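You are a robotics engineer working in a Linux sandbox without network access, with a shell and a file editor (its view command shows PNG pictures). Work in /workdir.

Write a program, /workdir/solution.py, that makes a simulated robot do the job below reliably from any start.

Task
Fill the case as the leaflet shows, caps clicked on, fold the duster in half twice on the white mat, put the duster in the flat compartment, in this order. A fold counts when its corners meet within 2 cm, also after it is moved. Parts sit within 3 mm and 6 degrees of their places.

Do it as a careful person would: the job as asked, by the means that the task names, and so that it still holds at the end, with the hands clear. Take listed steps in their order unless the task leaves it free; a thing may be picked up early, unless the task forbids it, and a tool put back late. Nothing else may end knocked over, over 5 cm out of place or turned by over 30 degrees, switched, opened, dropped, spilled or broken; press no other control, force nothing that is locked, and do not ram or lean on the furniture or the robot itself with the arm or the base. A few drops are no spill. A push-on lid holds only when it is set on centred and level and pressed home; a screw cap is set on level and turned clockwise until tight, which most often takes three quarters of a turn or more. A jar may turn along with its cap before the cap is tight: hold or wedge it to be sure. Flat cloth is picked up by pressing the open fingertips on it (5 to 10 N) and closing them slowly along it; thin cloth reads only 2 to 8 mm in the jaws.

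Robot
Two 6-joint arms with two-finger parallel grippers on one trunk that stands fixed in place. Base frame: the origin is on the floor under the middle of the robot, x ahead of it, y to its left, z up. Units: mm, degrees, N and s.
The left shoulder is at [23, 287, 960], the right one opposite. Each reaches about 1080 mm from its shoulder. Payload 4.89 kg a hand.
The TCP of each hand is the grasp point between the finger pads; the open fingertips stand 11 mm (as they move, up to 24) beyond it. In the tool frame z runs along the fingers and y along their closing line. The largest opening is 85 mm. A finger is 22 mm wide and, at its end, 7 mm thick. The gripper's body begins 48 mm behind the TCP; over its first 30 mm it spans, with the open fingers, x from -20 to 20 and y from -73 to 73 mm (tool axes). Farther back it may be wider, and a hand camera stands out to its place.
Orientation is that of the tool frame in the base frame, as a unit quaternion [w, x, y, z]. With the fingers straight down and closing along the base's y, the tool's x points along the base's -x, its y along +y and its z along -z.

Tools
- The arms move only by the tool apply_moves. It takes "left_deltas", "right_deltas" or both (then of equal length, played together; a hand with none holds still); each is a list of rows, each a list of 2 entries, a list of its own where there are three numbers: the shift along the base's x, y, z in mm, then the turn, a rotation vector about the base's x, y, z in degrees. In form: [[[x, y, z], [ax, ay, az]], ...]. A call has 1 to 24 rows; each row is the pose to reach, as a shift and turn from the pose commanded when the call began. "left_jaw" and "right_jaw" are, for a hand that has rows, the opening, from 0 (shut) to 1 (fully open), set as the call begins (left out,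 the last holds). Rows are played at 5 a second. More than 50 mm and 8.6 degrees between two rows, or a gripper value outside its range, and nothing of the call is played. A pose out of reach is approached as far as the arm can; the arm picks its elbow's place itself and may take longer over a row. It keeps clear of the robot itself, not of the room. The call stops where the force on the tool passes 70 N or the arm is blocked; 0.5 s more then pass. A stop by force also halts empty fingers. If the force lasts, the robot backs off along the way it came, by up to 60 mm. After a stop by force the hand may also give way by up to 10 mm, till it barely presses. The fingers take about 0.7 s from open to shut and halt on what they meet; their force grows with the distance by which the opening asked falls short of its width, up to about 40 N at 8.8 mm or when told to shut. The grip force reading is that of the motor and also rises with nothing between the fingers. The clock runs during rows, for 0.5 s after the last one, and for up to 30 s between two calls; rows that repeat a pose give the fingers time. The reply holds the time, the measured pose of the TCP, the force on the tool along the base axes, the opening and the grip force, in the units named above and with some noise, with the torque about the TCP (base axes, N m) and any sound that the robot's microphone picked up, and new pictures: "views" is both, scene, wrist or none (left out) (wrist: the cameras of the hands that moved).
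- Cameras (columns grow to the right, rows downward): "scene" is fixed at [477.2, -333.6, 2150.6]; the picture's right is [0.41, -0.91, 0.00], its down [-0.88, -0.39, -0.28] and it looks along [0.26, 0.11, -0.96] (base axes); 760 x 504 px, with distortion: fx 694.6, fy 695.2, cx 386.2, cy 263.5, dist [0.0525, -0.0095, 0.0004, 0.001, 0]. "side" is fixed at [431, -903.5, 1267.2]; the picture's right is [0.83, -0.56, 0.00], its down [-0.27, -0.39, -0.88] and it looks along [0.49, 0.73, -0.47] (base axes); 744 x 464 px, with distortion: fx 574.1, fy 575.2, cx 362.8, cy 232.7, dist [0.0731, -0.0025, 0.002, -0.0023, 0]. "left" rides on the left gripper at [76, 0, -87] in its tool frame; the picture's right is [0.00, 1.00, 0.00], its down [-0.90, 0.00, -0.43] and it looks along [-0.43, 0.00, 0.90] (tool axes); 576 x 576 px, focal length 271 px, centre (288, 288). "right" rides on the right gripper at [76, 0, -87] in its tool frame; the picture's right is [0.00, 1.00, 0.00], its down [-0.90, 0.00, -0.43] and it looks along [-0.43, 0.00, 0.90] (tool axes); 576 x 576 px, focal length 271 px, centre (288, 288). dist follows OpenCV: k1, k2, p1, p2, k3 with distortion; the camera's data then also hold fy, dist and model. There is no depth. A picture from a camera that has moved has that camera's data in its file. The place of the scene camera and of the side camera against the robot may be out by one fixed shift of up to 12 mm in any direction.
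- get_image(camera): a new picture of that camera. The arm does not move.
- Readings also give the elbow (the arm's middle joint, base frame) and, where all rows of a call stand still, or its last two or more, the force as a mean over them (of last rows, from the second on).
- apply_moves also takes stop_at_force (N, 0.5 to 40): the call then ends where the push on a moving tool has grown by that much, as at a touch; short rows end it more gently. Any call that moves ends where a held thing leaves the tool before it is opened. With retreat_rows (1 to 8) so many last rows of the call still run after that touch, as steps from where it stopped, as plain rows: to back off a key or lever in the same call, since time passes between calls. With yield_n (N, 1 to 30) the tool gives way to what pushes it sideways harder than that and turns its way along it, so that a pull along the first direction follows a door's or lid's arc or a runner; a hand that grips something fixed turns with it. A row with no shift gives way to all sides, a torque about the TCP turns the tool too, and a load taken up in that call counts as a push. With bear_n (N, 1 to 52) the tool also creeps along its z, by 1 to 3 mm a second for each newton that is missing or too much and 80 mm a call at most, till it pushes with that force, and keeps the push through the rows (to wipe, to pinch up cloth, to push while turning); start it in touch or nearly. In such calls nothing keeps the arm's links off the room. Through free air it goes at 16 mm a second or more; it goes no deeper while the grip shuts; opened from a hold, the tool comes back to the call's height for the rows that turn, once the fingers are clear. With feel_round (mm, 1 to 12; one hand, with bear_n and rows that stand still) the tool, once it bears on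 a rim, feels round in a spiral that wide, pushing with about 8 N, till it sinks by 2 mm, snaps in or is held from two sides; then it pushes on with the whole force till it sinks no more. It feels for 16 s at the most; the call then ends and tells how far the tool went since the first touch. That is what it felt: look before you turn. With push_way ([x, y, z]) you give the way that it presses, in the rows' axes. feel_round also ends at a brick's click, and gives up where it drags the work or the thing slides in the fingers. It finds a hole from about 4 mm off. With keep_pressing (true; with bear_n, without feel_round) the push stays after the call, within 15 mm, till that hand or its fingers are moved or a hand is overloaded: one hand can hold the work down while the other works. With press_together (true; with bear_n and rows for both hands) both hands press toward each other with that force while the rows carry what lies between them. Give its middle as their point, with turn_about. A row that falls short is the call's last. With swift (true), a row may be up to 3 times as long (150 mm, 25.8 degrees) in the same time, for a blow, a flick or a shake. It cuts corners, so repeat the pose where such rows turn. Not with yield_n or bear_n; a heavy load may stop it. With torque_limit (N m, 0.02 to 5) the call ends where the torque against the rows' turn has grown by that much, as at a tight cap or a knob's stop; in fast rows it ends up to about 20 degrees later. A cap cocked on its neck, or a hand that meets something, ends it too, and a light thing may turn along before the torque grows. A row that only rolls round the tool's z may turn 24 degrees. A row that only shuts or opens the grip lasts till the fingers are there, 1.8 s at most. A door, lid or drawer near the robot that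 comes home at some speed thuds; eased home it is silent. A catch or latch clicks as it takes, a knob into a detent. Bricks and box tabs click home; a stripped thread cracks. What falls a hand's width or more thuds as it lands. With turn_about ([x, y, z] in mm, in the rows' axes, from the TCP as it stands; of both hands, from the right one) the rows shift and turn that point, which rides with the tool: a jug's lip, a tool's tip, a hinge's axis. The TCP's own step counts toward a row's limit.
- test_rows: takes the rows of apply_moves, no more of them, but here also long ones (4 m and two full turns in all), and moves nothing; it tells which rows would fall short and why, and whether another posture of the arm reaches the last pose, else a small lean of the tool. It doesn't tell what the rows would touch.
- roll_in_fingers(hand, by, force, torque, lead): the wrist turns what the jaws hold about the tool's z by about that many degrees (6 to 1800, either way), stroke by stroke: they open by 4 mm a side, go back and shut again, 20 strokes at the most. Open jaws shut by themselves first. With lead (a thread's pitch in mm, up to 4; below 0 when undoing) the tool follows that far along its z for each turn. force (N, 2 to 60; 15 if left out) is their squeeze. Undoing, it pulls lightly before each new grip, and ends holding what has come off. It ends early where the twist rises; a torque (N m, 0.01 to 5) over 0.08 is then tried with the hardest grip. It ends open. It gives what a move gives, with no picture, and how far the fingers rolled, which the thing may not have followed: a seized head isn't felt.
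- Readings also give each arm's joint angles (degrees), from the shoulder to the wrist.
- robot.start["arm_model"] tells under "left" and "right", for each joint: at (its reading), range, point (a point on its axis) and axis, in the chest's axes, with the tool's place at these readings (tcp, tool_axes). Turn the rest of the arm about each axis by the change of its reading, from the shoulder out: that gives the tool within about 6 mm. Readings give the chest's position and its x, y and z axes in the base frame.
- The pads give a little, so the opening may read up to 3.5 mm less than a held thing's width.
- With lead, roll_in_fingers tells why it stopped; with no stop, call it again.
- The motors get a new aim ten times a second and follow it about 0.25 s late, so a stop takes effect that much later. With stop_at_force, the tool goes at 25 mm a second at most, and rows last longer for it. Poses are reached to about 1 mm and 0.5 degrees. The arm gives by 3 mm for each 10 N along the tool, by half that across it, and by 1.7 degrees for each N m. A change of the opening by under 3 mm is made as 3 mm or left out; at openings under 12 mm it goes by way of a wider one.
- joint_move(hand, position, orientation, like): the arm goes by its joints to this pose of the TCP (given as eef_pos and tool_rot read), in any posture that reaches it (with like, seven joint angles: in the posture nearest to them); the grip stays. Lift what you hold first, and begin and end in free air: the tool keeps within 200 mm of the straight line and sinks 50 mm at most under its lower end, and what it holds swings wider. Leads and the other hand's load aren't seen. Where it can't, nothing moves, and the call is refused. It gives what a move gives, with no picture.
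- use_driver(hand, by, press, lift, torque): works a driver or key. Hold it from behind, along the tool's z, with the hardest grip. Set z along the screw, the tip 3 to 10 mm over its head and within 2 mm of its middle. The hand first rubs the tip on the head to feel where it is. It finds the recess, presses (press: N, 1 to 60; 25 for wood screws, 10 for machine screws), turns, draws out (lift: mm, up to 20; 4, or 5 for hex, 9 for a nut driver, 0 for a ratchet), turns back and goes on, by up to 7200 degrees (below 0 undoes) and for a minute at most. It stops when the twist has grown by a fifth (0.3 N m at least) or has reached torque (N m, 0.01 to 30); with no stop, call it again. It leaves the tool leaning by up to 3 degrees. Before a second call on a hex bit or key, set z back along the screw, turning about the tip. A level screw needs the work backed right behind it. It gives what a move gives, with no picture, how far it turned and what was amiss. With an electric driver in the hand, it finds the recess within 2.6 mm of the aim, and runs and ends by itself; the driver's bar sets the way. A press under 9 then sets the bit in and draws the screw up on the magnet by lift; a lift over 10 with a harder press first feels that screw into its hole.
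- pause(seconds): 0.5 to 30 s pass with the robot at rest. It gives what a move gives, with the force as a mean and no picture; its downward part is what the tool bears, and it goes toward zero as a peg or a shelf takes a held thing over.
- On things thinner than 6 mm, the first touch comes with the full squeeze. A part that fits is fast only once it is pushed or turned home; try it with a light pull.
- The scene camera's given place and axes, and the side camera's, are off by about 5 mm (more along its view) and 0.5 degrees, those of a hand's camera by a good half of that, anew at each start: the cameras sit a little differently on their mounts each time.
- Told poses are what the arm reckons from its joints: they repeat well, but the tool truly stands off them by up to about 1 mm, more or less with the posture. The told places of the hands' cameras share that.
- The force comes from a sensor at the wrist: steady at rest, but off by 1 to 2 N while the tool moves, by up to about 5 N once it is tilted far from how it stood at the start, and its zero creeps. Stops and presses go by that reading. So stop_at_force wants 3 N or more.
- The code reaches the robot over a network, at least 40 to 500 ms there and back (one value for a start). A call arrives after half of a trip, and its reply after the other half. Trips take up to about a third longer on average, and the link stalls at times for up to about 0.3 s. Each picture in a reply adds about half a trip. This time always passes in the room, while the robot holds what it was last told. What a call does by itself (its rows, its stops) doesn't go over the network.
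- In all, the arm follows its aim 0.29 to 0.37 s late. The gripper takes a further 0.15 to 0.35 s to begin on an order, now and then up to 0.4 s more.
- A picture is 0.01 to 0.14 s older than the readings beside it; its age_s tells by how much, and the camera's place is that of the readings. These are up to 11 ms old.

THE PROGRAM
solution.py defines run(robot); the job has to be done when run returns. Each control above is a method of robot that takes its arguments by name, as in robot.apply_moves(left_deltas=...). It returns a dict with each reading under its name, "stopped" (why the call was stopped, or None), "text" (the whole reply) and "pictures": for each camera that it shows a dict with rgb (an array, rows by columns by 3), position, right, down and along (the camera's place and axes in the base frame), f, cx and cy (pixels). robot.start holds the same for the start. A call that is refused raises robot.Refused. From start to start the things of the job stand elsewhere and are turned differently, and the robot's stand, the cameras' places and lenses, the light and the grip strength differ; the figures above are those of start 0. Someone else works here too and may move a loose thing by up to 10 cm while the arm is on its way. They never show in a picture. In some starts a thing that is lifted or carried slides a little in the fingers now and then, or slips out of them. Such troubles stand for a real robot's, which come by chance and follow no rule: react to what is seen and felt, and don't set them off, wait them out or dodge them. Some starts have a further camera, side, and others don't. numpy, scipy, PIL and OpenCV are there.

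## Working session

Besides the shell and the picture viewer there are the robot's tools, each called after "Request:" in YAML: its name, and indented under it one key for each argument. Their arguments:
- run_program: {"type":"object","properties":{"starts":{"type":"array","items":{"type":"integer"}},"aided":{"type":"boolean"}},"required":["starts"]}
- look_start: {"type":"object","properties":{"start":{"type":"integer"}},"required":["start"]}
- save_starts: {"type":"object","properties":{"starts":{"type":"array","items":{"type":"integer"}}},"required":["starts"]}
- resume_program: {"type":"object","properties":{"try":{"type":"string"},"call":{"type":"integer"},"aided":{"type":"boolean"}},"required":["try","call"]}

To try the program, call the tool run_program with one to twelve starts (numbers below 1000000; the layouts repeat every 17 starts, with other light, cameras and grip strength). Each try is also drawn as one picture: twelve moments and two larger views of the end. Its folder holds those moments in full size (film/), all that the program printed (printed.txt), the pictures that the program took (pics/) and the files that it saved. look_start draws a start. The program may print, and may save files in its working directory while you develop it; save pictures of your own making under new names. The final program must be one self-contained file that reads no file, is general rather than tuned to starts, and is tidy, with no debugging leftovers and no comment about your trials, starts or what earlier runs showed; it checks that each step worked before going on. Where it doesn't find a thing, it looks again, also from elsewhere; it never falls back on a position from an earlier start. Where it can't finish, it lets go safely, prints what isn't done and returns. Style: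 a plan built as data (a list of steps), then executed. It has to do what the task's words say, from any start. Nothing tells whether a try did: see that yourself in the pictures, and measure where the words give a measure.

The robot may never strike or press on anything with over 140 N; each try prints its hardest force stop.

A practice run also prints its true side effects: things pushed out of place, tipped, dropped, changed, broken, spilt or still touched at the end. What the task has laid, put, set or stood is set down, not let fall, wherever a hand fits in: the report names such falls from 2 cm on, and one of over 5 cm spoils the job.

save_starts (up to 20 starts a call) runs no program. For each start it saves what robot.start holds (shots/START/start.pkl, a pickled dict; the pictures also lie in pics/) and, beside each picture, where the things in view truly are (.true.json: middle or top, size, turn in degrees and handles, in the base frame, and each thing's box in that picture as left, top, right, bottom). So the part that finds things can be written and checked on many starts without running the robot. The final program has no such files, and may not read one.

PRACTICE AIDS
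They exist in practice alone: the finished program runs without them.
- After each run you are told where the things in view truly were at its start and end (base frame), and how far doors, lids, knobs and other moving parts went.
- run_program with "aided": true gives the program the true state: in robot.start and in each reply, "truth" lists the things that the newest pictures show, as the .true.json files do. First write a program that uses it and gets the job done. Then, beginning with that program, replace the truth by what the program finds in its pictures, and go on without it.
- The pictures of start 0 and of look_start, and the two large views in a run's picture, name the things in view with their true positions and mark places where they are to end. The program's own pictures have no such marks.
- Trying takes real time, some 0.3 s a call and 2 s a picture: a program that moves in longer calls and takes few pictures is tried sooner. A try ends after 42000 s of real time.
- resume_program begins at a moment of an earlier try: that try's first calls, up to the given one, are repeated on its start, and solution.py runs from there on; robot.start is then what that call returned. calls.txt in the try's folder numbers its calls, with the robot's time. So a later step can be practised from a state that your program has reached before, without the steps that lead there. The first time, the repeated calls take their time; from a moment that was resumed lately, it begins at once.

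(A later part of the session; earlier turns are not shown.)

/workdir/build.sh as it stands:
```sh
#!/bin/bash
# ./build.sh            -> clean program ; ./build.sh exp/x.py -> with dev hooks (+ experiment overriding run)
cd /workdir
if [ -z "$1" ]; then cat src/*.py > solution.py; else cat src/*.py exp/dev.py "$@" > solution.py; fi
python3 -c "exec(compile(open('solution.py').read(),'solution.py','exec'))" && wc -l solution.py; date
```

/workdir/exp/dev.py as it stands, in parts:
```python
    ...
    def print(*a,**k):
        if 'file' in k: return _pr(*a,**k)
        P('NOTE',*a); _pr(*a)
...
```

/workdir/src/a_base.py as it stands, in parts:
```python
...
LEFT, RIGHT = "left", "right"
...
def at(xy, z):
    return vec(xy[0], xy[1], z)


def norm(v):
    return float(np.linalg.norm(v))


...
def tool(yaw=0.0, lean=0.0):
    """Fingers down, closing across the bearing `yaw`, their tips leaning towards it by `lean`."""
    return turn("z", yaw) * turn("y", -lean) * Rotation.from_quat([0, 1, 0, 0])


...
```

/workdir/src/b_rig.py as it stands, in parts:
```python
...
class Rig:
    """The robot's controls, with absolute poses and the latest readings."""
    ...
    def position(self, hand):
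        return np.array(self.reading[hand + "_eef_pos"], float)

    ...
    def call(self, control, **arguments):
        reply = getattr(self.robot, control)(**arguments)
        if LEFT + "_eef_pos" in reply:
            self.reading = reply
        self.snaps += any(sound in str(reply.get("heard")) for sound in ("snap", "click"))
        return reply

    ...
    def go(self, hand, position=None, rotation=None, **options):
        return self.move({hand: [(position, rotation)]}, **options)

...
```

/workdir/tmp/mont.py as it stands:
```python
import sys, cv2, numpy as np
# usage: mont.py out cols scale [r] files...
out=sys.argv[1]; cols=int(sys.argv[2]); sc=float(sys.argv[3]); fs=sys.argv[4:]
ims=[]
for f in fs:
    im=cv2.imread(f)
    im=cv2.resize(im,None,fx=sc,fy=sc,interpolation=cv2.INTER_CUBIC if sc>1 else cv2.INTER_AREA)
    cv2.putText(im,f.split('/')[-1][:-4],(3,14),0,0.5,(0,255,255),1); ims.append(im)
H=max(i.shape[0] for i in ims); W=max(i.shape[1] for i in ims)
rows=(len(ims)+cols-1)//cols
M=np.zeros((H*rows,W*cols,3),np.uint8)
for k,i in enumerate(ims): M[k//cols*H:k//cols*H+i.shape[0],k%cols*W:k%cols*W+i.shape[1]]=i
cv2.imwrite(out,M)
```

Request:
run_program:
  starts: [34,37,38,40,42,46]

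```text
start 34: the program ran to its end; ended at 1338 s after 658 calls; force stops 0; side effects: none; picture: runs/064_start34/film.png
truly, at the start (base frame, mm): eyepiece case middle [882.0, -169.0, 752.0], turned -96.0 degrees; red eyepiece middle [910.0, -326.0, 771.0], turned -176.0 degrees; yellow eyepiece middle [762.0, -402.0, 771.0], turned -169.0 degrees; blue eyepiece middle [667.0, -198.0, 771.0], turned -129.0 degrees; brass extender tube middle [1026.0, -401.0, 779.0], turned 170.0 degrees; lens fluid bottle middle [706.0, -368.0, 780.0], turned 64.0 degrees; orange dust blower middle [855.0, -508.0, 791.0], turned 147.0 degrees; white eye cap middle [765.0, -501.0, 747.0], turned -102.0 degrees; white eye cap middle [832.0, -350.0, 747.0], turned -149.0 degrees; white eye cap middle [924.0, -410.0, 747.0], turned 7.0 degrees; green tube cap middle [992.0, -506.0, 747.0], turned 25.0 degrees; teal bottle cap middle [984.0, -344.0, 747.0], turned -167.0 degrees; duster middle [827.0, 130.0, 757.0], its own corners [[807.0, 209.0, 743.0], [818.0, 131.0, 743.0], [890.0, 9.0, 743.0], [773.0, 90.0, 743.0]], 23% lying open; white mat top [840.0, 150.0, 742.0], turned -90.0 degrees; flat compartment top [816.0, -162.0, 745.0], turned -96.0 degrees
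truly, at the end (base frame, mm): eyepiece case middle [880.0, -171.0, 752.0], turned -96.0 degrees; red eyepiece middle [946.0, -115.0, 776.0], turned -140.0 degrees; yellow eyepiece middle [939.0, -177.0, 776.0], turned -130.0 degrees; blue eyepiece middle [933.0, -238.0, 776.0], turned -137.0 degrees; brass extender tube middle [998.0, -245.0, 784.0], turned 180.0 degrees; lens fluid bottle middle [1004.0, -184.0, 785.0], turned 24.0 degrees; orange dust blower middle [1011.0, -122.0, 796.0], turned 130.0 degrees; white eye cap middle [933.0, -238.0, 803.0], turned -71.0 degrees; white eye cap middle [946.0, -115.0, 803.0], turned -122.0 degrees; white eye cap middle [939.0, -177.0, 803.0], turned 38.0 degrees; green tube cap middle [998.0, -245.0, 819.0], turned 49.0 degrees; teal bottle cap middle [1004.0, -184.0, 821.0], turned -157.0 degrees; duster middle [811.0, -158.0, 748.0], its own corners [[882.0, -106.0, 748.0], [881.0, -101.0, 749.0], [885.0, -105.0, 749.0], [882.0, -106.0, 746.0]], 26% lying open; white mat top [840.0, 150.0, 742.0], turned -90.0 degrees; flat compartment top [814.0, -164.0, 745.0], turned -96.0 degrees
Could not spread the duster: it does not lie flat.
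Could not fold it in half again: the quarters do not lie on each other.
Could not spread the duster: it could not be hung up by two corners.
Could not spread the duster: it does not lie flat.
Done.

start 37: the program ran to its end; ended at 591 s after 317 calls; force stops 0; side effects: none; picture: runs/064_start37/film.png
truly, at the start (base frame, mm): eyepiece case middle [439.0, -255.0, 752.0], turned -91.0 degrees; red eyepiece middle [278.0, -502.0, 771.0], turned 65.0 degrees; yellow eyepiece middle [303.0, -421.0, 771.0], turned 76.0 degrees; blue eyepiece middle [548.0, -505.0, 771.0], turned -3.0 degrees; brass extender tube middle [525.0, -675.0, 779.0], turned 109.0 degrees; lens fluid bottle middle [374.0, -527.0, 780.0], turned -168.0 degrees; orange dust blower middle [556.0, -400.0, 791.0], turned 8.0 degrees; white eye cap middle [278.0, -614.0, 747.0], turned 65.0 degrees; white eye cap middle [421.0, -416.0, 747.0], turned -45.0 degrees; white eye cap middle [537.0, -598.0, 747.0], turned 60.0 degrees; green tube cap middle [354.0, -639.0, 747.0], turned -96.0 degrees; teal bottle cap middle [486.0, -424.0, 747.0], turned -134.0 degrees; duster middle [394.0, 60.0, 760.0], its own corners [[372.0, 137.0, 743.0], [425.0, 61.0, 743.0], [471.0, -49.0, 747.0], [354.0, 43.0, 743.0]], 25% lying open; white mat top [440.0, 50.0, 742.0], turned -90.0 degrees; flat compartment top [374.0, -253.0, 745.0], turned -91.0 degrees; eyepiece leaflet middle [787.0, -209.0, 873.0], turned -95.0 degrees
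truly, at the end (base frame, mm): eyepiece case middle [440.0, -259.0, 752.0], turned -91.0 degrees; red eyepiece middle [501.0, -198.0, 776.0], turned 112.0 degrees; yellow eyepiece middle [500.0, -260.0, 776.0], turned 113.0 degrees; blue eyepiece middle [498.0, -322.0, 776.0], turned 33.0 degrees; brass extender tube middle [564.0, -323.0, 784.0], turned 150.0 degrees; lens fluid bottle middle [565.0, -261.0, 785.0], turned -88.0 degrees; orange dust blower middle [566.0, -199.0, 796.0], turned -35.0 degrees; white eye cap middle [501.0, -198.0, 803.0], turned 141.0 degrees; white eye cap middle [500.0, -260.0, 803.0], turned -9.0 degrees; white eye cap middle [498.0, -322.0, 803.0], turned 112.0 degrees; green tube cap middle [564.0, -323.0, 819.0], turned -53.0 degrees; teal bottle cap middle [565.0, -261.0, 821.0], turned -117.0 degrees; duster middle [366.0, -249.0, 748.0], its own corners [[428.0, -181.0, 749.0], [431.0, -181.0, 748.0], [427.0, -184.0, 747.0], [427.0, -186.0, 746.0]], 26% lying open; white mat top [440.0, 50.0, 742.0], turned -90.0 degrees; flat compartment top [374.0, -258.0, 745.0], turned -91.0 degrees
Done.

start 38: the program ran to its end; ended at 121 s after 73 calls; force stops 0; side effects: none; picture: runs/064_start38/film.png
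truly, at the start (base frame, mm): eyepiece case middle [683.0, 6.0, 752.0], turned -91.0 degrees; red eyepiece middle [608.0, -429.0, 771.0], turned 73.0 degrees; yellow eyepiece middle [544.0, -337.0, 771.0], turned 20.0 degrees; blue eyepiece middle [618.0, -162.0, 771.0], turned -23.0 degrees; brass extender tube middle [890.0, -304.0, 779.0], turned 130.0 degrees; lens fluid bottle middle [679.0, -214.0, 780.0], turned 76.0 degrees; orange dust blower middle [770.0, -325.0, 791.0], turned 72.0 degrees; white eye cap middle [552.0, -190.0, 747.0], turned 102.0 degrees; white eye cap middle [813.0, -161.0, 747.0], turned -95.0 degrees; white eye cap middle [884.0, -148.0, 747.0], turned -156.0 degrees; green tube cap middle [685.0, -361.0, 747.0], turned -29.0 degrees; teal bottle cap middle [779.0, -265.0, 747.0], turned -32.0 degrees; duster middle [671.0, 314.0, 757.0], its own corners [[641.0, 393.0, 743.0], [691.0, 347.0, 749.0], [740.0, 206.0, 743.0], [632.0, 275.0, 742.0]], 21% lying open; white mat top [690.0, 300.0, 742.0], turned -90.0 degrees; flat compartment top [617.0, 6.0, 745.0], turned -91.0 degrees
truly, at the end (base frame, mm): eyepiece case middle [683.0, 6.0, 752.0], turned -91.0 degrees; red eyepiece middle [608.0, -429.0, 771.0], turned 73.0 degrees; yellow eyepiece middle [544.0, -337.0, 771.0], turned 20.0 degrees; blue eyepiece middle [653.0, -233.0, 759.0], turned 40.0 degrees; brass extender tube middle [807.0, -58.0, 784.0], turned 148.0 degrees; lens fluid bottle middle [808.0, 4.0, 785.0], turned 111.0 degrees; orange dust blower middle [808.0, 66.0, 796.0], turned 42.0 degrees; white eye cap middle [552.0, -190.0, 747.0], turned 102.0 degrees; white eye cap middle [813.0, -161.0, 747.0], turned -95.0 degrees; white eye cap middle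 [884.0, -148.0, 747.0], turned -156.0 degrees; green tube cap middle [685.0, -361.0, 747.0], turned -29.0 degrees; teal bottle cap middle [779.0, -265.0, 747.0], turned -32.0 degrees; duster middle [671.0, 314.0, 757.0], its own corners [[641.0, 393.0, 743.0], [691.0, 347.0, 749.0], [740.0, 206.0, 743.0], [632.0, 275.0, 742.0]], 21% lying open; white mat top [690.0, 300.0, 742.0], turned -90.0 degrees; flat compartment top [617.0, 6.0, 745.0], turned -91.0 degrees
Could not put the blue eyepiece in: no blue eyepiece stands on the table.
Not done: put the blue eyepiece in; put the yellow eyepiece in; put the red eyepiece in; cap the bottle; cap the tube; cap the blue eyepiece; cap the yellow eyepiece; cap the red eyepiece; find the mat; spread the duster; fold the duster in half; fold it in half again; put it in the compartment

start 40: the program ran to its end; ended at 180 s after 91 calls; force stops 0; side effects: none; picture: runs/064_start40/film.png
truly, at the start (base frame, mm): eyepiece case middle [574.0, -151.0, 752.0], turned -90.0 degrees; red eyepiece middle [504.0, -313.0, 771.0], turned -22.0 degrees; yellow eyepiece middle [401.0, -461.0, 771.0], turned -116.0 degrees; blue eyepiece middle [426.0, -298.0, 771.0], turned 149.0 degrees; brass extender tube middle [780.0, -420.0, 779.0], turned -46.0 degrees; lens fluid bottle middle [565.0, -315.0, 780.0], turned 86.0 degrees; orange dust blower middle [715.0, -311.0, 791.0], turned -82.0 degrees; white eye cap middle [491.0, -483.0, 747.0], turned -62.0 degrees; white eye cap middle [577.0, -500.0, 747.0], turned 133.0 degrees; white eye cap middle [632.0, -376.0, 747.0], turned 68.0 degrees; green tube cap middle [664.0, -553.0, 747.0], turned 24.0 degrees; teal bottle cap middle [424.0,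 -393.0, 747.0], turned 1.0 degrees; duster middle [476.0, 154.0, 761.0], its own corners [[424.0, 231.0, 743.0], [489.0, 175.0, 742.0], [564.0, 69.0, 743.0], [473.0, 114.0, 764.0]], 20% lying open; white mat top [540.0, 150.0, 742.0], turned -90.0 degrees; flat compartment top [508.0, -150.0, 745.0], turned -90.0 degrees; eyepiece leaflet middle [869.0, -112.0, 873.0], turned -86.0 degrees
truly, at the end (base frame, mm): eyepiece case middle [573.0, -154.0, 752.0], turned -91.0 degrees; red eyepiece middle [504.0, -313.0, 771.0], turned -22.0 degrees; yellow eyepiece middle [474.0, -395.0, 759.0], turned -48.0 degrees; blue eyepiece middle [632.0, -218.0, 776.0], turned 151.0 degrees; brass extender tube middle [696.0, -219.0, 784.0], turned -26.0 degrees; lens fluid bottle middle [698.0, -157.0, 785.0], turned 129.0 degrees; orange dust blower middle [699.0, -95.0, 796.0], turned -42.0 degrees; white eye cap middle [491.0, -483.0, 747.0], turned -62.0 degrees; white eye cap middle [577.0, -500.0, 747.0], turned 133.0 degrees; white eye cap middle [632.0, -376.0, 747.0], turned 68.0 degrees; green tube cap middle [664.0, -553.0, 747.0], turned 24.0 degrees; teal bottle cap middle [424.0, -393.0, 747.0], turned 1.0 degrees; duster middle [476.0, 154.0, 761.0], its own corners [[424.0, 231.0, 743.0], [489.0, 175.0, 742.0], [564.0, 69.0, 743.0], [473.0, 114.0, 764.0]], 20% lying open; white mat top [540.0, 150.0, 742.0], turned -90.0 degrees; flat compartment top [507.0, -152.0, 745.0], turned -91.0 degrees; finned lamp block middle [510.0, -910.0, 762.0], turned -90.0 degrees
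Could not put the yellow eyepiece in: no yellow eyepiece stands on the table.
Not done: put the yellow eyepiece in; put the red eyepiece in; cap the bottle; cap the tube; cap the blue eyepiece; cap the yellow eyepiece; cap the red eyepiece; find the mat; spread the duster; fold the duster in half; fold it in half again; put it in the compartment

start 42: the program ran to its end; ended at 535 s after 298 calls; force stops 0; side effects: none; picture: runs/064_start42/film.png
truly, at the start (base frame, mm): eyepiece case middle [778.0, -8.0, 752.0], turned -98.0 degrees; red eyepiece middle [693.0, -170.0, 771.0], turned 148.0 degrees; yellow eyepiece middle [942.0, -425.0, 771.0], turned 131.0 degrees; blue eyepiece middle [887.0, -346.0, 771.0], turned 104.0 degrees; brass extender tube middle [955.0, -285.0, 779.0], turned 138.0 degrees; lens fluid bottle middle [837.0, -223.0, 780.0], turned 67.0 degrees; orange dust blower middle [934.0, -204.0, 791.0], turned 51.0 degrees; white eye cap middle [659.0, -235.0, 747.0], turned -163.0 degrees; white eye cap middle [731.0, -315.0, 747.0], turned 77.0 degrees; white eye cap middle [808.0, -393.0, 747.0], turned -76.0 degrees; green tube cap middle [806.0, -300.0, 747.0], turned -114.0 degrees; teal bottle cap middle [830.0, -163.0, 747.0], turned -12.0 degrees; duster middle [790.0, 306.0, 758.0], its own corners [[768.0, 383.0, 743.0], [790.0, 315.0, 742.0], [845.0, 188.0, 743.0], [824.0, 320.0, 747.0]], 19% lying open; white mat top [790.0, 300.0, 742.0], turned -90.0 degrees; flat compartment top [712.0, 1.0, 745.0], turned -98.0 degrees
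truly, at the end (base frame, mm): eyepiece case middle [776.0, -11.0, 752.0], turned -98.0 degrees; red eyepiece middle [845.0, 42.0, 776.0], turned 165.0 degrees; yellow eyepiece middle [836.0, -19.0, 776.0], turned 162.0 degrees; blue eyepiece middle [827.0, -81.0, 776.0], turned 125.0 degrees; brass extender tube middle [892.0, -90.0, 784.0], turned 150.0 degrees; lens fluid bottle middle [901.0, -28.0, 785.0], turned 110.0 degrees; orange dust blower middle [909.0, 33.0, 796.0], turned 88.0 degrees; white eye cap middle [836.0, -19.0, 803.0], turned -153.0 degrees; white eye cap middle [845.0, 42.0, 803.0], turned 98.0 degrees; white eye cap middle [827.0, -81.0, 803.0], turned -46.0 degrees; green tube cap middle [892.0, -90.0, 819.0], turned -101.0 degrees; teal bottle cap middle [901.0, -28.0, 821.0], turned -6.0 degrees; duster middle [705.0, 0.0, 748.0], its own corners [[780.0, 48.0, 747.0], [791.0, 45.0, 747.0], [779.0, 44.0, 760.0], [776.0, 48.0, 746.0]], 26% lying open; white mat top [790.0, 300.0, 742.0], turned -90.0 degrees; flat compartment top [711.0, -2.0, 745.0], turned -98.0 degrees
Done.

start 46: the program ran to its end; ended at 579 s after 295 calls; force stops 0; side effects: none; picture: runs/064_start46/film.png
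truly, at the start (base frame, mm): eyepiece case middle [762.0, -102.0, 752.0], turned -85.0 degrees; red eyepiece middle [840.0, -449.0, 771.0], turned 157.0 degrees; yellow eyepiece middle [567.0, -282.0, 771.0], turned 28.0 degrees; blue eyepiece middle [722.0, -274.0, 771.0], turned 61.0 degrees; brass extender tube middle [776.0, -487.0, 779.0], turned -3.0 degrees; lens fluid bottle middle [683.0, -446.0, 780.0], turned -77.0 degrees; orange dust blower middle [895.0, -336.0, 791.0], turned -117.0 degrees; white eye cap middle [635.0, -319.0, 747.0], turned -146.0 degrees; white eye cap middle [756.0, -368.0, 747.0], turned 163.0 degrees; white eye cap middle [573.0, -426.0, 747.0], turned 131.0 degrees; green tube cap middle [818.0, -336.0, 747.0], turned -91.0 degrees; teal bottle cap middle [855.0, -254.0, 747.0], turned -77.0 degrees; duster middle [732.0, 207.0, 758.0], its own corners [[680.0, 276.0, 743.0], [731.0, 199.0, 743.0], [830.0, 124.0, 743.0], [707.0, 160.0, 742.0]], 20% lying open; white mat top [740.0, 200.0, 742.0], turned -90.0 degrees; flat compartment top [696.0, -108.0, 745.0], turned -85.0 degrees
truly, at the end (base frame, mm): eyepiece case middle [762.0, -103.0, 752.0], turned -85.0 degrees; red eyepiece middle [817.0, -36.0, 776.0], turned -150.0 degrees; yellow eyepiece middle [822.0, -97.0, 776.0], turned 59.0 degrees; blue eyepiece middle [828.0, -159.0, 776.0], turned 68.0 degrees; brass extender tube middle [893.0, -153.0, 784.0], turned 20.0 degrees; lens fluid bottle middle [887.0, -92.0, 785.0], turned -17.0 degrees; orange dust blower middle [881.0, -30.0, 796.0], turned -138.0 degrees; white eye cap middle [822.0, -97.0, 803.0], turned -110.0 degrees; white eye cap middle [817.0, -36.0, 803.0], turned -158.0 degrees; white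 eye cap middle [828.0, -159.0, 803.0], turned 173.0 degrees; green tube cap middle [893.0, -153.0, 819.0], turned -88.0 degrees; teal bottle cap middle [887.0, -92.0, 821.0], turned -67.0 degrees; duster middle [687.0, -100.0, 748.0], its own corners [[741.0, -28.0, 747.0], [746.0, -27.0, 748.0], [744.0, -27.0, 748.0], [740.0, -30.0, 746.0]], 26% lying open; white mat top [740.0, 200.0, 742.0], turned -90.0 degrees; flat compartment top [696.0, -109.0, 745.0], turned -85.0 degrees
Done.
```

```bash
cd /workdir; for s in 38 40; do echo == $s; tac runs/064_start$s/log.txt | awk '/===== seat/{print; exit} {print}' | tac | cut -c1-250 | head -45; done
```

```text
== 38
===== seat ['blue eyepiece']
  >> plan_hold [ 0. 25. 28.]
#50 t=85 r=304 take/hover  r[ 618.7 -162.6  890.2] F[0 0 0] g85.1/0  
#51 t=85 r=306 bring/take get_image  
  >> notice (3, 8, 8, '', 'redece[609, -431] yelece[545, -339] bluece[617, -163] grecap[685, -363] whicap[551, -193] whicap[813, -163] whicap[883, -149] teacap[779, -266]')
  >> fit_part ('blue eyepiece', array([ 618.3, -163.4]), array([ 1. , -0.4]), None)
#52 t=87 r=311 take/lower  r[ 618.7 -163.7  828. ] F[0 0 0] g51.2/0  
#53 t=88 r=316 take/lower  r[ 618.1 -163.2  796. ] F[0 0 1] g51.2/0  
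  >> lower -0.1
#54 t=90 r=321 bring/take  r[ 618.1 -163.2  796.1] F[0 0 1] g0.0/18  
#55 t=92 r=326 take/let_go  r[ 618.1 -163.2  796.1] F[0 0 1] g46.4/0  
#56 t=94 r=331 let_go/hover  r[ 617.4 -163.4  905.1] F[0 0 0] g46.4/0  
===== survey ['blue eyepiece']
#57 t=96 r=336 survey/hover  r[ 670.4 -236.5 1060.1] F[0 0 0] g85.1/0  
#58 t=96 r=338 take/survey get_image  
  >> notice (7, 7, 8, '', 'redece[609, -430] yelece[545, -338] grecap[685, -362] whicap[553, -192] whicap[813, -162] whicap[885, -150] teacap[779, -268]')
#59 t=98 r=345 survey/hover  r[ 828.8 -238.5 1019.5] F[0 0 0] g85.1/0  
#60 t=98 r=346 take/survey get_image  
  >> notice (4, 7, 8, '', 'redece[609, -430] yelece[545, -338] grecap[686, -363] whicap[812, -163] whicap[884, -149] whicap[553, -192] teacap[780, -267]')
#61 t=102 r=354 survey/hover  r[ 571.2 -124.3  970.4] F[0 0 0] g85.1/0  
#62 t=102 r=356 take/survey get_image  
  >> notice (2, 7, 8, '', 'redece[609, -430] yelece[545, -338] grecap[686, -363] whicap[553, -192] whicap[812, -163] whicap[884, -149] teacap[780, -267]')
#63 t=104 r=363 survey/hover  r[851.4 -99.  970. ] F[0 0 0] g85.1/0  
#64 t=104 r=364 take/survey get_image  
  >> notice (3, 7, 8, '', 'redece[609, -430] yelece[545, -338] grecap[686, -363] whicap[813, -163] whicap[885, -149] whicap[553, -192] teacap[779, -267]')
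#65 t=108 r=373 survey/hover  r[ 596.8 -385.6  969.5] F[0 0 1] g85.1/0  
#66 t=108 r=375 take/survey get_image  
  >> notice (4, 7, 8, '', 'redece[607, -431] yelece[543, -339] grecap[685, -361] whicap[551, -191] whicap[813, -163] whicap[885, -149] teacap[779, -267]')
#67 t=110 r=382 survey/hover  r[ 848.  -388.4  970.4] F[0 0 0] g85.1/0  
#68 t=110 r=383 take/survey get_image  
  >> notice (4, 7, 8, '', 'redece[607, -431] yelece[543, -339] grecap[685, -363] whicap[813, -163] whicap[883, -149] whicap[551, -191] teacap[779, -267]')
#69 t=113 r=389 survey/hover  r[ 718.9 -257.   940.3] F[0 0 0] g85.1/0  
#70 t=113 r=390 take/survey get_image  
  >> notice (4, 7, 8, '', 'redece[609, -431] yelece[543, -339] grecap[685, -363] whicap[557, -193] whicap[813, -163] whicap[883, -149] teacap[779, -267]')
#71 t=116 r=398 survey/hover  r[ 512.9   25.6 1000. ] F[0 0 1] g85.1/0  
#72 t=116 r=400 take/survey get_image  
  >> notice (1, 7, 8, '', 'redece[609, -431] yelece[543, -339] grecap[685, -363] whicap[553, -192] whicap[813, -163] whicap[883, -149] teacap[779, -267]')
NOTE Could not put the blue eyepiece in: no blue eyepiece stands on the table.
===== put_back []
#73 t=121 r=412 <lambda>  l[ 329.6  619.9 1080. ] F[0 1 0] g85.1/0 r[ 300.1 -680.  1079.6] F[0 0 1] g85.1/0  
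NOTE Not done: put the blue eyepiece in; put the yellow eyepiece in; put the red eyepiece in; cap the bottle; cap the tube; cap the blue eyepiece; cap the yellow eyepiece; cap the red eyepiece; find the mat; spread the duster; fold the duster in half
== 40
===== seat ['yellow eyepiece']
  >> plan_hold [ 0. -7. 41.]
#68 t=139 r=465 take/hover  r[ 402.  -460.6  889.9] F[1 0 0] g85.2/0  
#69 t=139 r=468 bring/take get_image  
  >> notice (3, 7, 7, '', 'redece[504, -313] yelece[401, -461] grecap[663, -552] whicap[493, -483] whicap[633, -376] whicap[577, -500] teacap[425, -393]')
  >> fit_part ('yellow eyepiece', array([ 401.6, -460.3]), array([1. , 0.8]), None)
#70 t=141 r=473 take/lower  r[ 401.5 -460.7  828.2] F[0 0 0] g51.2/0  
#71 t=144 r=479 take/lower  r[ 401.7 -460.4  796.2] F[1 0 0] g51.2/0  
  >> lower 0.1
#72 t=146 r=484 bring/take  r[ 401.6 -460.3  796.1] F[0 0 0] g0.0/31  
#73 t=147 r=488 take/let_go  r[ 401.6 -460.3  796.1] F[1 0 0] g46.0/0  
#74 t=150 r=494 let_go/hover  r[ 401.8 -460.4  905. ] F[0 0 0] g46.0/0  
===== survey ['yellow eyepiece']
#75 t=152 r=500 survey/hover  r[ 556.8 -393.1 1059.2] F[-1  0  0] g84.8/0  
#76 t=152 r=501 take/survey get_image  
  >> notice (6, 6, 7, '', 'redece[505, -313] grecap[665, -553] whicap[491, -483] whicap[633, -375] whicap[577, -499] teacap[425, -393]')
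#77 t=155 r=509 survey/hover  r[ 716.1 -397.8 1020.5] F[0 0 1] g84.8/0  
#78 t=155 r=510 take/survey get_image  
  >> notice (3, 6, 7, '', 'redece[505, -313] grecap[665, -553] whicap[577, -499] whicap[631, -375] whicap[491, -483] teacap[425, -393]')
#79 t=159 r=519 survey/hover  r[ 459.9 -281.1  969.9] F[0 0 0] g84.8/0  
#80 t=159 r=520 take/survey get_image  
  >> notice (4, 6, 7, '', 'redece[505, -313] grecap[665, -553] whicap[493, -483] whicap[635, -371] whicap[577, -499] teacap[425, -393]')
#81 t=162 r=528 survey/hover  r[ 739.8 -257.6  970. ] F[0 0 0] g84.8/0  
#82 t=162 r=530 take/survey get_image  
  >> notice (2, 6, 7, '', 'redece[505, -313] grecap[665, -553] whicap[632, -376] whicap[580, -490] whicap[493, -483] teacap[425, -393]')
#83 t=166 r=539 survey/hover  r[ 483.  -541.4  970. ] F[0 0 0] g84.8/0  
#84 t=166 r=541 take/survey get_image  
  >> notice (5, 6, 7, '', 'redece[504, -313] grecap[664, -551] whicap[492, -483] whicap[578, -499] whicap[632, -376] teacap[424, -393]')
#85 t=169 r=549 survey/hover  r[ 733.4 -548.3  969.9] F[0 0 1] g84.8/0  
#86 t=169 r=551 take/survey get_image  
  >> notice (3, 6, 7, '', 'redece[504, -313] grecap[664, -553] whicap[578, -499] whicap[632, -375] whicap[492, -483] teacap[424, -393]')
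#87 t=172 r=558 survey/hover  r[ 606.1 -414.4  940.3] F[0 0 1] g84.8/0  
#88 t=172 r=559 take/survey get_image  
  >> notice (5, 6, 7, '', 'redece[505, -314] grecap[665, -552] whicap[491, -482] whicap[577, -500] whicap[633, -376] teacap[424, -393]')
#89 t=176 r=568 survey/hover  r[ 403.1 -129.6  999.9] F[0 0 0] g84.8/0  
#90 t=176 r=570 take/survey get_image  
  >> notice (1, 6, 7, '', 'redece[505, -314] grecap[665, -552] whicap[491, -482] whicap[577, -500] whicap[633, -376] teacap[425, -394]')
NOTE Could not put the yellow eyepiece in: no yellow eyepiece stands on the table.
===== put_back []
#91 t=180 r=580 <lambda>  l[ 329.7  619.6 1080. ] F[0 0 1] g85.2/0 r[ 299.7 -680.2 1080.2] F[0 0 1] g84.8/0  
NOTE Not done: put the yellow eyepiece in; put the red eyepiece in; cap the bottle; cap the tube; cap the blue eyepiece; cap the yellow eyepiece; cap the red eyepiece; find the mat; spread the duster; fold the duster in half; fold it in half again; p
```

View /workdir/runs/064_start38/film.png

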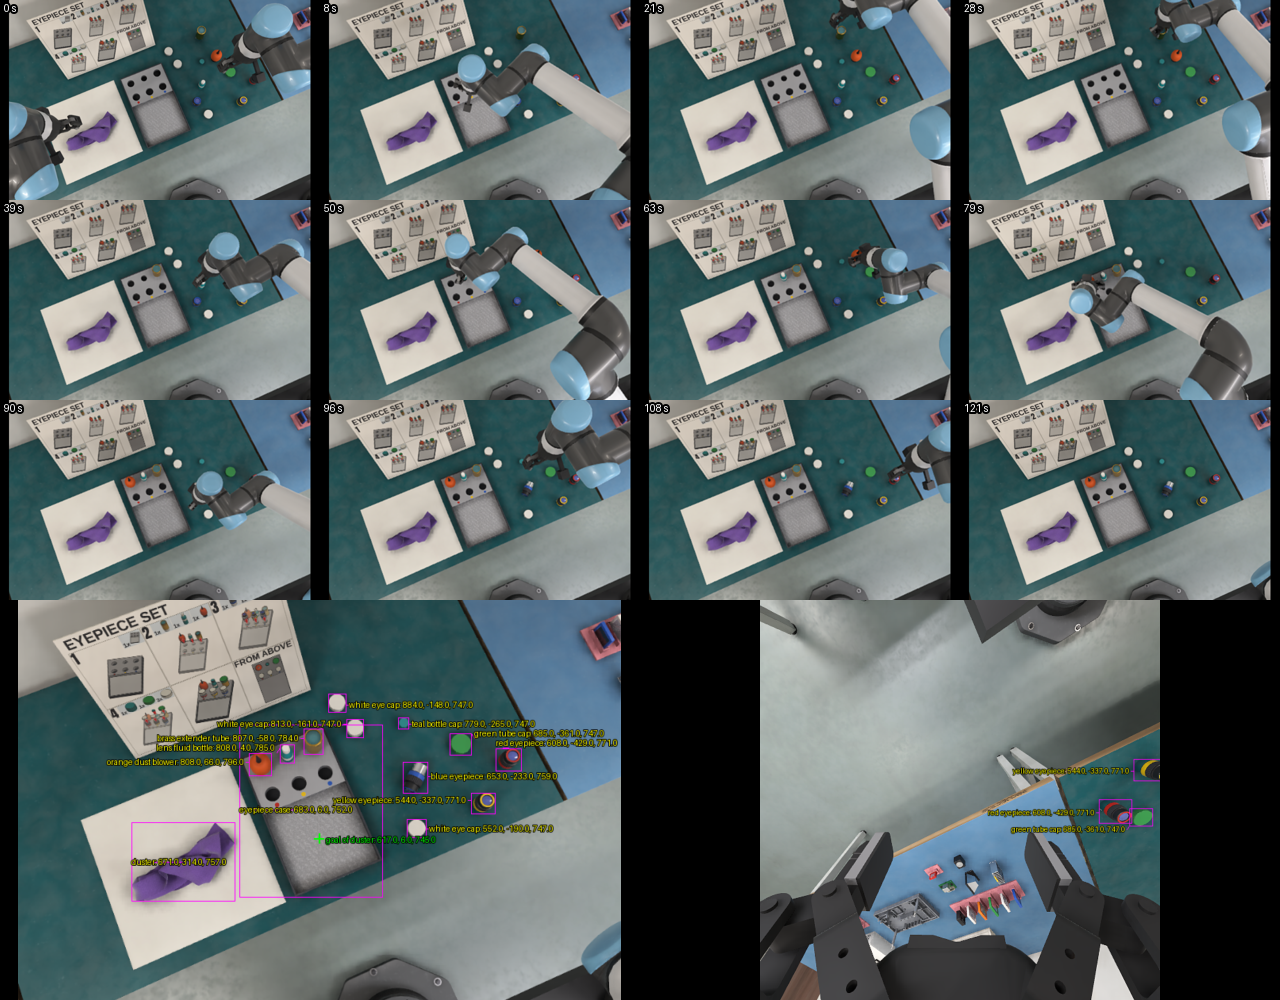

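```bash
cd /workdir && for d in runs/064_start{34,37,42,46} runs/056_* runs/009_* runs/010_*; do echo "== $d  calls until mat: $(awk '/locate_mat/{print n; exit} /^#/{n=$1}' $d/log.txt)"; awk '/locate_mat/{exit} {print}' $d/log.txt | grep -n -E "===== (survey|put_back|press)|take/let_go|left the tool|feel|shows \(False|shows \(np.False" | cut -c1-170 | head -12; done; N=0 python3 tmp/sum.py 064_start34 064_start37 064_start42 064_start46 | cut -c1-330; ls runs/064_start38/film runs/064_start38/pics | tr '\n' ' '
```

```text
== runs/064_start34  calls until mat: #178
12:===== survey []
86:  >> shows (False, [])
175:===== press ['bottle', 814.0]
226:===== press ['blue eyepiece', 796.0]
255:===== press ['yellow eyepiece', 796.0]
284:===== press ['red eyepiece', 796.0]
== runs/064_start37  calls until mat: #194
12:===== survey []
104:===== put_back []
111:===== survey ['blue eyepiece']
175:  >> shows (np.False_, [])
208:===== press ['bottle', 814.0]
238:===== press ['tube', 812.0]
246:  >> shows (np.False_, [])
== runs/064_start42  calls until mat: #177
12:===== survey []
85:  >> shows (False, [])
175:===== press ['bottle', 814.0]
204:===== press ['tube', 812.0]
212:  >> shows (np.False_, [])
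260:===== press ['yellow eyepiece', 796.0]
== runs/064_start46  calls until mat: #171
12:===== survey []
192:===== press ['tube', 812.0]
221:===== press ['blue eyepiece', 796.0]
250:===== press ['yellow eyepiece', 796.0]
== runs/056_start10  calls until mat: #185
12:===== survey []
119:#73 t=169 r=453 aim/hover  r[ 685.3 -289.1  914.6] F[0 0 0] g0.0/32  STOP 4 (right hand): the held thing left the tool
120:===== survey ['yellow eyepiece']
184:===== press ['bottle', 814.0]
226:#136 t=289 r=788 aim/hover  r[ 838.9 -374.8  889.5] F[0 0 0] g0.0/28  heard: thud | STOP 8 (right hand): the held thing left the tool
267:===== press ['yellow eyepiece', 796.0]
296:===== press ['red eyepiece', 796.0]
== runs/056_start3  calls until mat: #157
12:===== survey []
47:#30 t=56 r=116 aim/hover  r[ 397.1 -493.2  917.3] F[0 0 0] g0.0/29  STOP 5 (right hand): the held thing left the tool
48:===== survey ['bottle']
== runs/056_start8  calls until mat: #181
12:===== survey []
96:#60 t=99 r=240 aim/hover  r[ 863.3 -235.   914.9] F[0 0 0] g0.0/33  heard: thud | STOP 6 (right hand): the held thing left the tool
97:===== survey ['blue eyepiece']
205:===== press ['tube', 812.0]
257:===== press ['yellow eyepiece', 796.0]
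287:===== press ['red eyepiece', 796.0]
== runs/009_start17  calls until mat: 
12:===== survey []
170:===== press ['bottle', 814.0]
200:===== press ['tube', 812.0]
229:===== press ['blue eyepiece', 796.0]
249:#151 t=304 r=858 aim/hover  r[ 923.9 -399.7  889.3] F[ 0 -1 -1] g0.0/26  stopped in row 4 (right hand): the held thing left the tool; the commanded pose is now the me
268:===== press ['yellow eyepiece', 796.0]
279:===== survey ['white cap']
300:===== press ['red eyepiece', 796.0]
== runs/009_start3  calls until mat: 
12:===== survey []
110:#66 t=124 r=352 take/let_go  r[ 302.3 -421.3  833.8] F[0 0 0] g46.4/0  
112:===== survey ['yellow eyepiece']
124:#74 t=135 r=384 take/let_go  r[ 302.2 -421.9  832. ] F[0 0 0] g46.4/0  
126:===== survey ['yellow eyepiece']
138:#82 t=146 r=415 take/let_go  r[ 302.6 -421.8  828.6] F[0 0 0] g46.4/0  
140:===== survey ['yellow eyepiece']
152:#90 t=158 r=445 take/let_go  r[ 302.5 -421.2  830.1] F[0 0 0] g46.4/0  
154:===== survey ['yellow eyepiece']
166:#98 t=170 r=478 take/let_go  r[ 302.7 -421.3  830.3] F[0 0 0] g46.4/0  
168:===== survey ['yellow eyepiece']
180:#106 t=181 r=505 take/let_go  r[ 301.8 -422.1  833.5] F[0 0 0] g46.4/0  
== runs/009_start31  calls until mat: 
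12:===== survey []
59:  >> shows (np.False_, [([895.0, -4.0, 785.0], 0)])
169:===== press ['bottle', 814.0]
263:===== press ['red eyepiece', 796.0]
== runs/010_start3  calls until mat: 
== 064_start34
 survey seat seat <<#38 #38 t=66 r=214 seat/bring  r[1001.4 -179.4  802.8] F[-1 -1  3] g25.5/3>> seat seat seat seat cap press cap cap press cap press cap press locate_mat
spread [o190 0.21]
 pluck (True, 'L2.5/9')
   o205 len 252 end [ 43 9 -248] bearing -25  catch (True, 19, '', 'R1.7/36', None)
   o219 len 272 end [ -76 -14 -261] bearing 60  catch (True, 19, '', 'L1.1/36', None)
   o233 len 336 end [ -43 -11 -333] bearing -50  catch (True, 19, '', 'R1.7/36', None)
   o247 len 352 end [ 15 21 -351] bearing 25  catch (True, 19, '', 'L1.7/36', None)
   o261 len 357 end [ 7 -25 -356] bearing -45  catch (True, 19, 'tent', 'R1.7/36', None)
lay_triangle unroll [o272 0.40]
NOTE Could not spread the duster: it does not lie flat.
spread [o274 0.40] L2.0/35(0.1 0)
 pluck (True, 'L2.5/36')
   o291 len 268 end [ 36 9 -266] bearing -5  catch (True, 19, '', 'R1.7/36', None)
   o305 len 335 end [ -6 -34 -333] bearing 0  catch (True, 19, '', 'L1.7/36', None)
   o319 len 357 end [ 23 -42 -354] bearing 65  catch (True, 19, 'tent', 'R1.7/36', None)
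lay_triangle unroll [o330 0.50] stroke [o337 0.77] stroke [o344 0.91] [259,255,265,268] gaps [7,46,7,2] mis7.1
halve L2.0/36(-0.5 0) R1.7/36(0.2 0) lay_halves lay_halves [o368 0.49] [140,266,128,268] gaps [1,1,1,0] mis7.9
quarter take_end lean 28 L2.0/36 [o381 0.24] [134,117,135,149] gaps [3,1,1,22] short0 mis22.4
NOTE Could not fold it in half again: the quarters do not lie on each other.
spread [o383 0.24]
 pluck (True, 'L1.7/36')
   o395 len 175 end [ 13 -63 -163] bearing -90  catch (True, 19, '', 'R2/36', None)
   o409 len 278 end [ 25 44 -273] bearing 60  catch (True, 19, 'tent', 'L2/36', None)
   o423 len 270 end [ -27 -56 -263] bearing -65  catch (True, 19, 'tent', 'R2/36', None)
   o437 len 272 end [ 8 47 -268] bearing 5  catch (True, 19, 'tent', 'L2/36', None)
   o451 len 278 end [ -12 -63 -270] bearing -80  catch (True, 19, 'tent', 'R2/13', None)
NOTE Could not spread the duster: it could not be hung up by two corners.
spread [o467 0.17]
 pluck (True, 'L3.6/4')
   o479 len 211 end [ -6 -34 -208] bearing -60  catch (False, 19, '', 'R0/29', None)
   o492 len 208 end [ -4 -33 -206] bearing -60  catch (False, 39, '', 'R0/29', None)
   o505 len 208 end [ -5 -33 -206] bearing -60  catch (True, 59, '', 'R1.7/36', None)
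   o519 len 345 end [ -19 32 -343] bearing 65  catch (True, 19, 'tent', 'L1.7/36', None)
lay_triangle unroll [o530 0.57] stroke [o537 0.72] stroke [o544 0.47]
NOTE Could not spread the duster: it does not lie flat.
spread [o546 0.47] L1.7/36(-0.2 0)
 pluck (True, 'L1.7/36')
   o563 len 240 end [ 18 21 -238] bearing 10  catch (True, 19, '', 'R1.7/36', None)
   o577 len 345 end [ -1 38 -343] bearing 5  catch (True, 19, 'tent', 'L1.7/36', None)
lay_triangle unroll [o588 0.54] stroke [o595 0.79] stroke [o602 0.92] [257,256,268,269] gaps [6,45,6,3] mis6.4
halve L2.0/36(-0.2 0) R2.0/36(-0.4 0) lay_halves lay_halves [o625 0.49] [138,270,130,265] gaps [1,4,5,1] mis5.8
quarter take_end lean 28 L2.0/33 [o638 0.25] [136,131,131,139] gaps [1,1,5,6] short0 mis6.5
stow <<#647 #647 t=1317 r=9682 take_fold/bear  l[815.9  64.1 767.5] F[ 0 -1  2] g1>> take_fold True D23 L2.8/36 [o655 0.25] [137,134,136,136] gaps [2,1,2,5] short0 mis5.3 put_back
NOTE Done.
== 064_start37
 survey seat seat seat <<#46 #46 t=79 r=276 seat/bring  r[ 558.8 -195.7  795.7] F[-1  0  1] g37.1/3>> seat put_back survey seat seat cap press cap <<#143 #143 t=270 r=1063 cap/bring  r[ 563.  -323.1  836.1] F[0 0 2] g45.4/32>> press cap <<#165 #165 t=317 r=1304 cap/bring  r[ 498.1 -321.3  820.7] F[0 0 1] g37.4/31>> cap cap locat
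spread [o206 0.24]
 pluck (True, 'L1.4/32')
   o221 len 295 end [ 31 -14 -293] bearing 35  catch (True, 19, '', 'R1.4/31', None)
   o235 len 350 end [ 10 50 -346] bearing -10  catch (True, 19, 'tent', 'L1.4/32', None)
lay_triangle unroll [o246 0.53] stroke [o253 0.75] stroke [o260 0.91] [261,266,262,263] gaps [4,57,5,0] mis5.4
halve L2.2/32(-0.2 0) R2.2/32(-0.3 0) lay_halves lay_halves [o283 0.49] [141,266,128,269] gaps [1,0,2,0] mis8.8
quarter take_end lean 0 L2.2/32 [o296 0.25] [135,136,133,138] gaps [2,1,1,3] short0 mis3.3
stow take_fold True D23 L4.3/6 [o314 0.25] [134,137,135,136] gaps [0,2,1,4] short0 mis3.8 put_back
NOTE Done.
== 064_start42
 survey seat seat seat seat <<#67 #67 t=126 r=458 seat/bring  r[825.5 -81.  808.7] F[2 0 0] g36.3/43  th>> seat seat cap press cap press cap cap press cap locate_mat
spread [o189 0.18]
 pluck (True, 'L2/43')
   o201 len 301 end [ -4 -56 -296] bearing 10  catch (True, 19, '', 'R1.5/43', None)
   o215 len 345 end [ -7 57 -341] bearing 15  catch (True, 19, 'tent', 'L1.5/43', None)
lay_triangle unroll [o227 0.51] stroke [o234 0.74] stroke [o241 0.92] [255,258,273,273] gaps [5,51,7,5] mis7.3
halve L2.0/43(0.1 0) R1.5/43(0.0 12) lay_halves lay_halves [o265 0.48] [128,263,132,274] gaps [3,1,2,0] mis6.5
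quarter take_end lean 0 L2.4/43 [o278 0.25] [137,131,133,143] gaps [3,3,1,4] short0 mis8.0
stow take_fold True D23 L4.8/8 [o295 0.26] [135,134,142,138] gaps [0,3,1,11] short9 mis10.8 put_back
NOTE Done.
== 064_start46
 survey seat seat <<#38 #38 t=77 r=254 seat/bring  r[885.  -91.8 807.9] F[1 1 2] g25.5/43  the>> seat <<#51 #51 t=102 r=342 seat/bring  r[875.9 -28.  796. ] F[-1  0  3] g36.1/39 >> seat seat <<#76 #76 t=148 r=505 seat/bring  r[823.  -96.3 803.8] F[0 1 1] g36.3/43  th>> seat cap cap press cap press cap press cap locate_mat
spread [o183 0.19]
 pluck (True, 'L2.1/43')
   o198 len 268 end [ 47 -1 -263] bearing -15  catch (True, 19, '', 'R1.6/42', None)
   o212 len 348 end [ -55 16 -343] bearing 30  catch (True, 19, 'tent', 'L1.6/43', None)
lay_triangle unroll [o223 0.53] stroke [o230 0.79] stroke [o237 0.91] [250,251,268,271] gaps [3,37,10,2] mis10.2
halve L2.1/43(-0.1 0) R3.2/6(-0.0 0) lay_halves lay_halves [o260 0.49] [138,269,129,264] gaps [1,1,5,0] mis6.4
quarter take_end lean 10 L2.1/43 [o273 0.25] [134,133,135,136] gaps [1,0,1,4] short0 mis3.9
stow take_fold True D23 L3.9/6 [o292 0.25] [135,135,135,134] gaps [1,2,1,4] short0 mis4.0 put_back
NOTE Done.
runs/064_start38/film: 00_0s.png 01_8s.png 02_21s.png 03_28s.png 04_39s.png 05_50s.png 06_63s.png 07_79s.png 08_90s.png 09_96s.png 10_108s.png 11_121s.png  runs/064_start38/pics: 000_left.json 000_left.png 000_right.json 000_right.png 000_scene.json 000_scene.png 000_side.json 000_side.png 002_scene.json 002_scene.png 004_right.json 004_right.png 007_right.json 007_right.png 009_right.json 009_right.png 012_right.json 012_right.png 014_right.json 014_right.png 017_right.json 017_right.png 023_right.json 023_right.png 029_right.json 029_right.png 032_right.json 032_right.png 038_right.json 038_right.png 045_right.json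 045_right.png 047_right.json 047_right.png 054_right.json 054_right.png 061_right.json 061_right.png 064_right.json 064_right.png 073_right.json 073_right.png 075_right.json 075_right.png 078_right.json 078_right.png 080_right.json 080_right.png 083_right.json 083_right.png 085_right.json 085_right.png 087_right.json 087_right.png 090_right.json 090_right.png 
```

```bash
cd /workdir && sed -n 92,122p runs/064_start37/log.txt | cut -c1-330; cat > exp/x_moved.py <<'E'

def run(robot):
    rig=Rig(robot); p=rig.position(RIGHT)
    def show():
        r=rig.call('get_image',camera='right')
        print('t %.1f tcp %s'%(rig.reading['t'],rig.position(RIGHT)),[(t['name'][:6],t['centre'],t['tilt']) for t in r['truth'] if 'eyepiece' in t['name'] and 'case' not in t['name'] and 'leaf' not in t['name'] and norm(np.array(t['centre'][:2])-p[:2])<120])
    show()
    for z in (860,828,812,796):
        rig.go(RIGHT,at(p,z),jaw=51,step=32); show()
    rig.go(RIGHT,at(p,900),jaw=85); show()
    for dx,dy,z,yaw in ((40,-40,930,0),(40,-40,930,70),(40,-40,1000,-60)):
        rig.go(RIGHT,at(p[:2]+(dx,dy),z),tool(yaw),jaw=85,dwell=1); show()
E
./build.sh exp/x_moved.py
```

```text
  >> follow_case (array([ 438.5, -255.8]), -1.27)
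#57 t=95 r=330 bring/lower  r[ 497.7 -319.4  829.3] F[ 0 -2 -1] g36.4/31  
#58 t=97 r=339 bring/lower  r[ 498.  -318.2  804.4] F[0 0 2] g36.4/31  STOP 1 (right hand): force
  >> lower 9.3
#59 t=114 r=420 seat/bring  r[ 495.2 -317.7  804.2] F[8 2 6] g36.4/31  the right tool went since the first touch: [-2.3, 0.6, -0.2]
#60 t=116 r=428 aim/hover  r[ 494.7 -319.5  912.1] F[-1  0 -2] g36.4/31  
#61 t=116 r=429 aim/follow_case get_image  
  >> follow_case (array([ 436.1, -255. ]), -1.58)
#62 t=117 r=435 bring/lower  r[ 494.6 -318.1  830. ] F[0 0 0] g36.4/31  
#63 t=119 r=443 bring/lower  r[ 495.1 -318.6  803.9] F[0 1 0] g36.4/30  STOP 1 (right hand): force
  >> lower 8.8
#64 t=137 r=523 seat/bring  r[ 497.1 -319.5  804. ] F[-12   8   9] g36.4/31  the right tool went since the first touch: [2.1, -1.0, -0.1]
===== put_back []
#65 t=139 r=534 put_back/hover  r[ 550.1 -507.8  918.7] F[ 0  0 -1] g36.4/31  
#66 t=141 r=540 put_back/lower  r[ 547.2 -504.3  818.3] F[-1  0  0] g36.4/31  
#67 t=143 r=547 put_back/lower  r[ 547.4 -505.2  798.5] F[0 0 0] g36.4/31  STOP 1 (right hand): force
  >> lower 10.4
#68 t=144 r=551 put_back/let_go  r[ 547.4 -505.2  798.5] F[0 0 0] g46.4/0  
#69 t=146 r=556 let_go/hover  r[ 546.3 -505.   905. ] F[ 0  0 -1] g46.4/0  
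===== survey ['blue eyepiece']
#70 t=148 r=561 survey/hover  r[ 420.  -494.3 1059.3] F[1 0 0] g85.3/0  
#71 t=148 r=562 take/survey get_image  
  >> notice (8, 8, 8, '', 'redece[278, -503] yelece[302, -421] bluece[546, -505] grecap[354, -639] whicap[278, -615] whicap[420, -417] whicap[536, -599] teacap[484, -425]')
  >> plan_hold [  0. -10.  13.]
#72 t=151 r=570 take/hover  r[ 545.4 -505.6  890.5] F[ 0 -1  0] g85.3/0  
#73 t=151 r=571 bring/take get_image  
  >> notice (4, 8, 8, '', 'redece[278, -503] yelece[302, -421] bluece[546, -505] grecap[354, -639] whicap[420, -415] whicap[536, -599] whicap[278, -615] teacap[484, -425]')
  >> fit_part ('blue eyepiece', array([ 546.7, -505.4]), array([0.8, 0. ]), None)
#74 t=152 r=575 take/lower  r[ 546.5 -505.1  828.3] F[0 0 0] g51.1/0  
#75 t=154 r=581 take/lower  r[ 546.9 -505.6  796.5] F[0 0 0] g51.1/0  
  >> lower 0.4
1855 solution.py
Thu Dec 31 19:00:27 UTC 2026
```

Request:
resume_program:
  try: "064_start38"
  call: 51
  aided: true

```text
start 38: the program ran to its end; ended at 100 s after 17 calls; force stops 0; side effects: none; picture: runs/065_start38/film.png
truly, at the start (base frame, mm): eyepiece case middle [683.0, 6.0, 752.0], turned -91.0 degrees; red eyepiece middle [608.0, -429.0, 771.0], turned 73.0 degrees; yellow eyepiece middle [544.0, -337.0, 771.0], turned 20.0 degrees; blue eyepiece middle [618.0, -162.0, 771.0], turned -23.0 degrees; brass extender tube middle [890.0, -304.0, 779.0], turned 130.0 degrees; lens fluid bottle middle [679.0, -214.0, 780.0], turned 76.0 degrees; orange dust blower middle [770.0, -325.0, 791.0], turned 72.0 degrees; white eye cap middle [552.0, -190.0, 747.0], turned 102.0 degrees; white eye cap middle [813.0, -161.0, 747.0], turned -95.0 degrees; white eye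 cap middle [884.0, -148.0, 747.0], turned -156.0 degrees; green tube cap middle [685.0, -361.0, 747.0], turned -29.0 degrees; teal bottle cap middle [779.0, -265.0, 747.0], turned -32.0 degrees; duster middle [671.0, 314.0, 757.0], its own corners [[641.0, 393.0, 743.0], [691.0, 347.0, 749.0], [740.0, 206.0, 743.0], [632.0, 275.0, 742.0]], 21% lying open; white mat top [690.0, 300.0, 742.0], turned -90.0 degrees; flat compartment top [617.0, 6.0, 745.0], turned -91.0 degrees
truly, at the end (base frame, mm): eyepiece case middle [683.0, 6.0, 752.0], turned -91.0 degrees; red eyepiece middle [608.0, -429.0, 771.0], turned 73.0 degrees; yellow eyepiece middle [544.0, -337.0, 771.0], turned 20.0 degrees; blue eyepiece middle [653.0, -233.0, 759.0], turned 40.0 degrees; brass extender tube middle [807.0, -58.0, 784.0], turned 148.0 degrees; lens fluid bottle middle [808.0, 4.0, 785.0], turned 111.0 degrees; orange dust blower middle [808.0, 66.0, 796.0], turned 42.0 degrees; white eye cap middle [552.0, -190.0, 747.0], turned 102.0 degrees; white eye cap middle [813.0, -161.0, 747.0], turned -95.0 degrees; white eye cap middle [884.0, -148.0, 747.0], turned -156.0 degrees; green tube cap middle [685.0, -361.0, 747.0], turned -29.0 degrees; teal bottle cap middle [779.0, -265.0, 747.0], turned -32.0 degrees; duster middle [671.0, 314.0, 757.0], its own corners [[641.0, 393.0, 743.0], [691.0, 347.0, 749.0], [740.0, 206.0, 743.0], [632.0, 275.0, 742.0]], 21% lying open; white mat top [690.0, 300.0, 742.0], turned -90.0 degrees; flat compartment top [617.0, 6.0, 745.0], turned -91.0 degrees
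t 85.0 tcp [ 618.7 -162.3  890.4] [('blue e', [618.0, -162.0, 771.0], 0)]
t 86.6 tcp [ 619.4 -163.   859.9] [('blue e', [618.0, -162.0, 771.0], 0)]
t 87.6 tcp [ 618.3 -162.6  827.8] [('blue e', [650.0, -221.0, 774.0], 22)]
t 88.6 tcp [ 618.9 -161.4  811.7] [('blue e', [653.0, -233.0, 759.0], 90)]
t 89.6 tcp [ 618.4 -162.7  795.9] [('blue e', [653.0, -233.0, 759.0], 90)]
t 91.0 tcp [ 618.4 -162.7  900. ] [('blue e', [653.0, -233.0, 759.0], 90)]
t 92.7 tcp [ 659.4 -201.9  930.7] [('blue e', [653.0, -233.0, 759.0], 90)]
t 95.5 tcp [ 658.4 -202.7  929.9] [('blue e', [653.0, -233.0, 759.0], 90)]
t 100.0 tcp [ 658.8 -202.3  999.8] [('blue e', [653.0, -233.0, 759.0], 90)]
```

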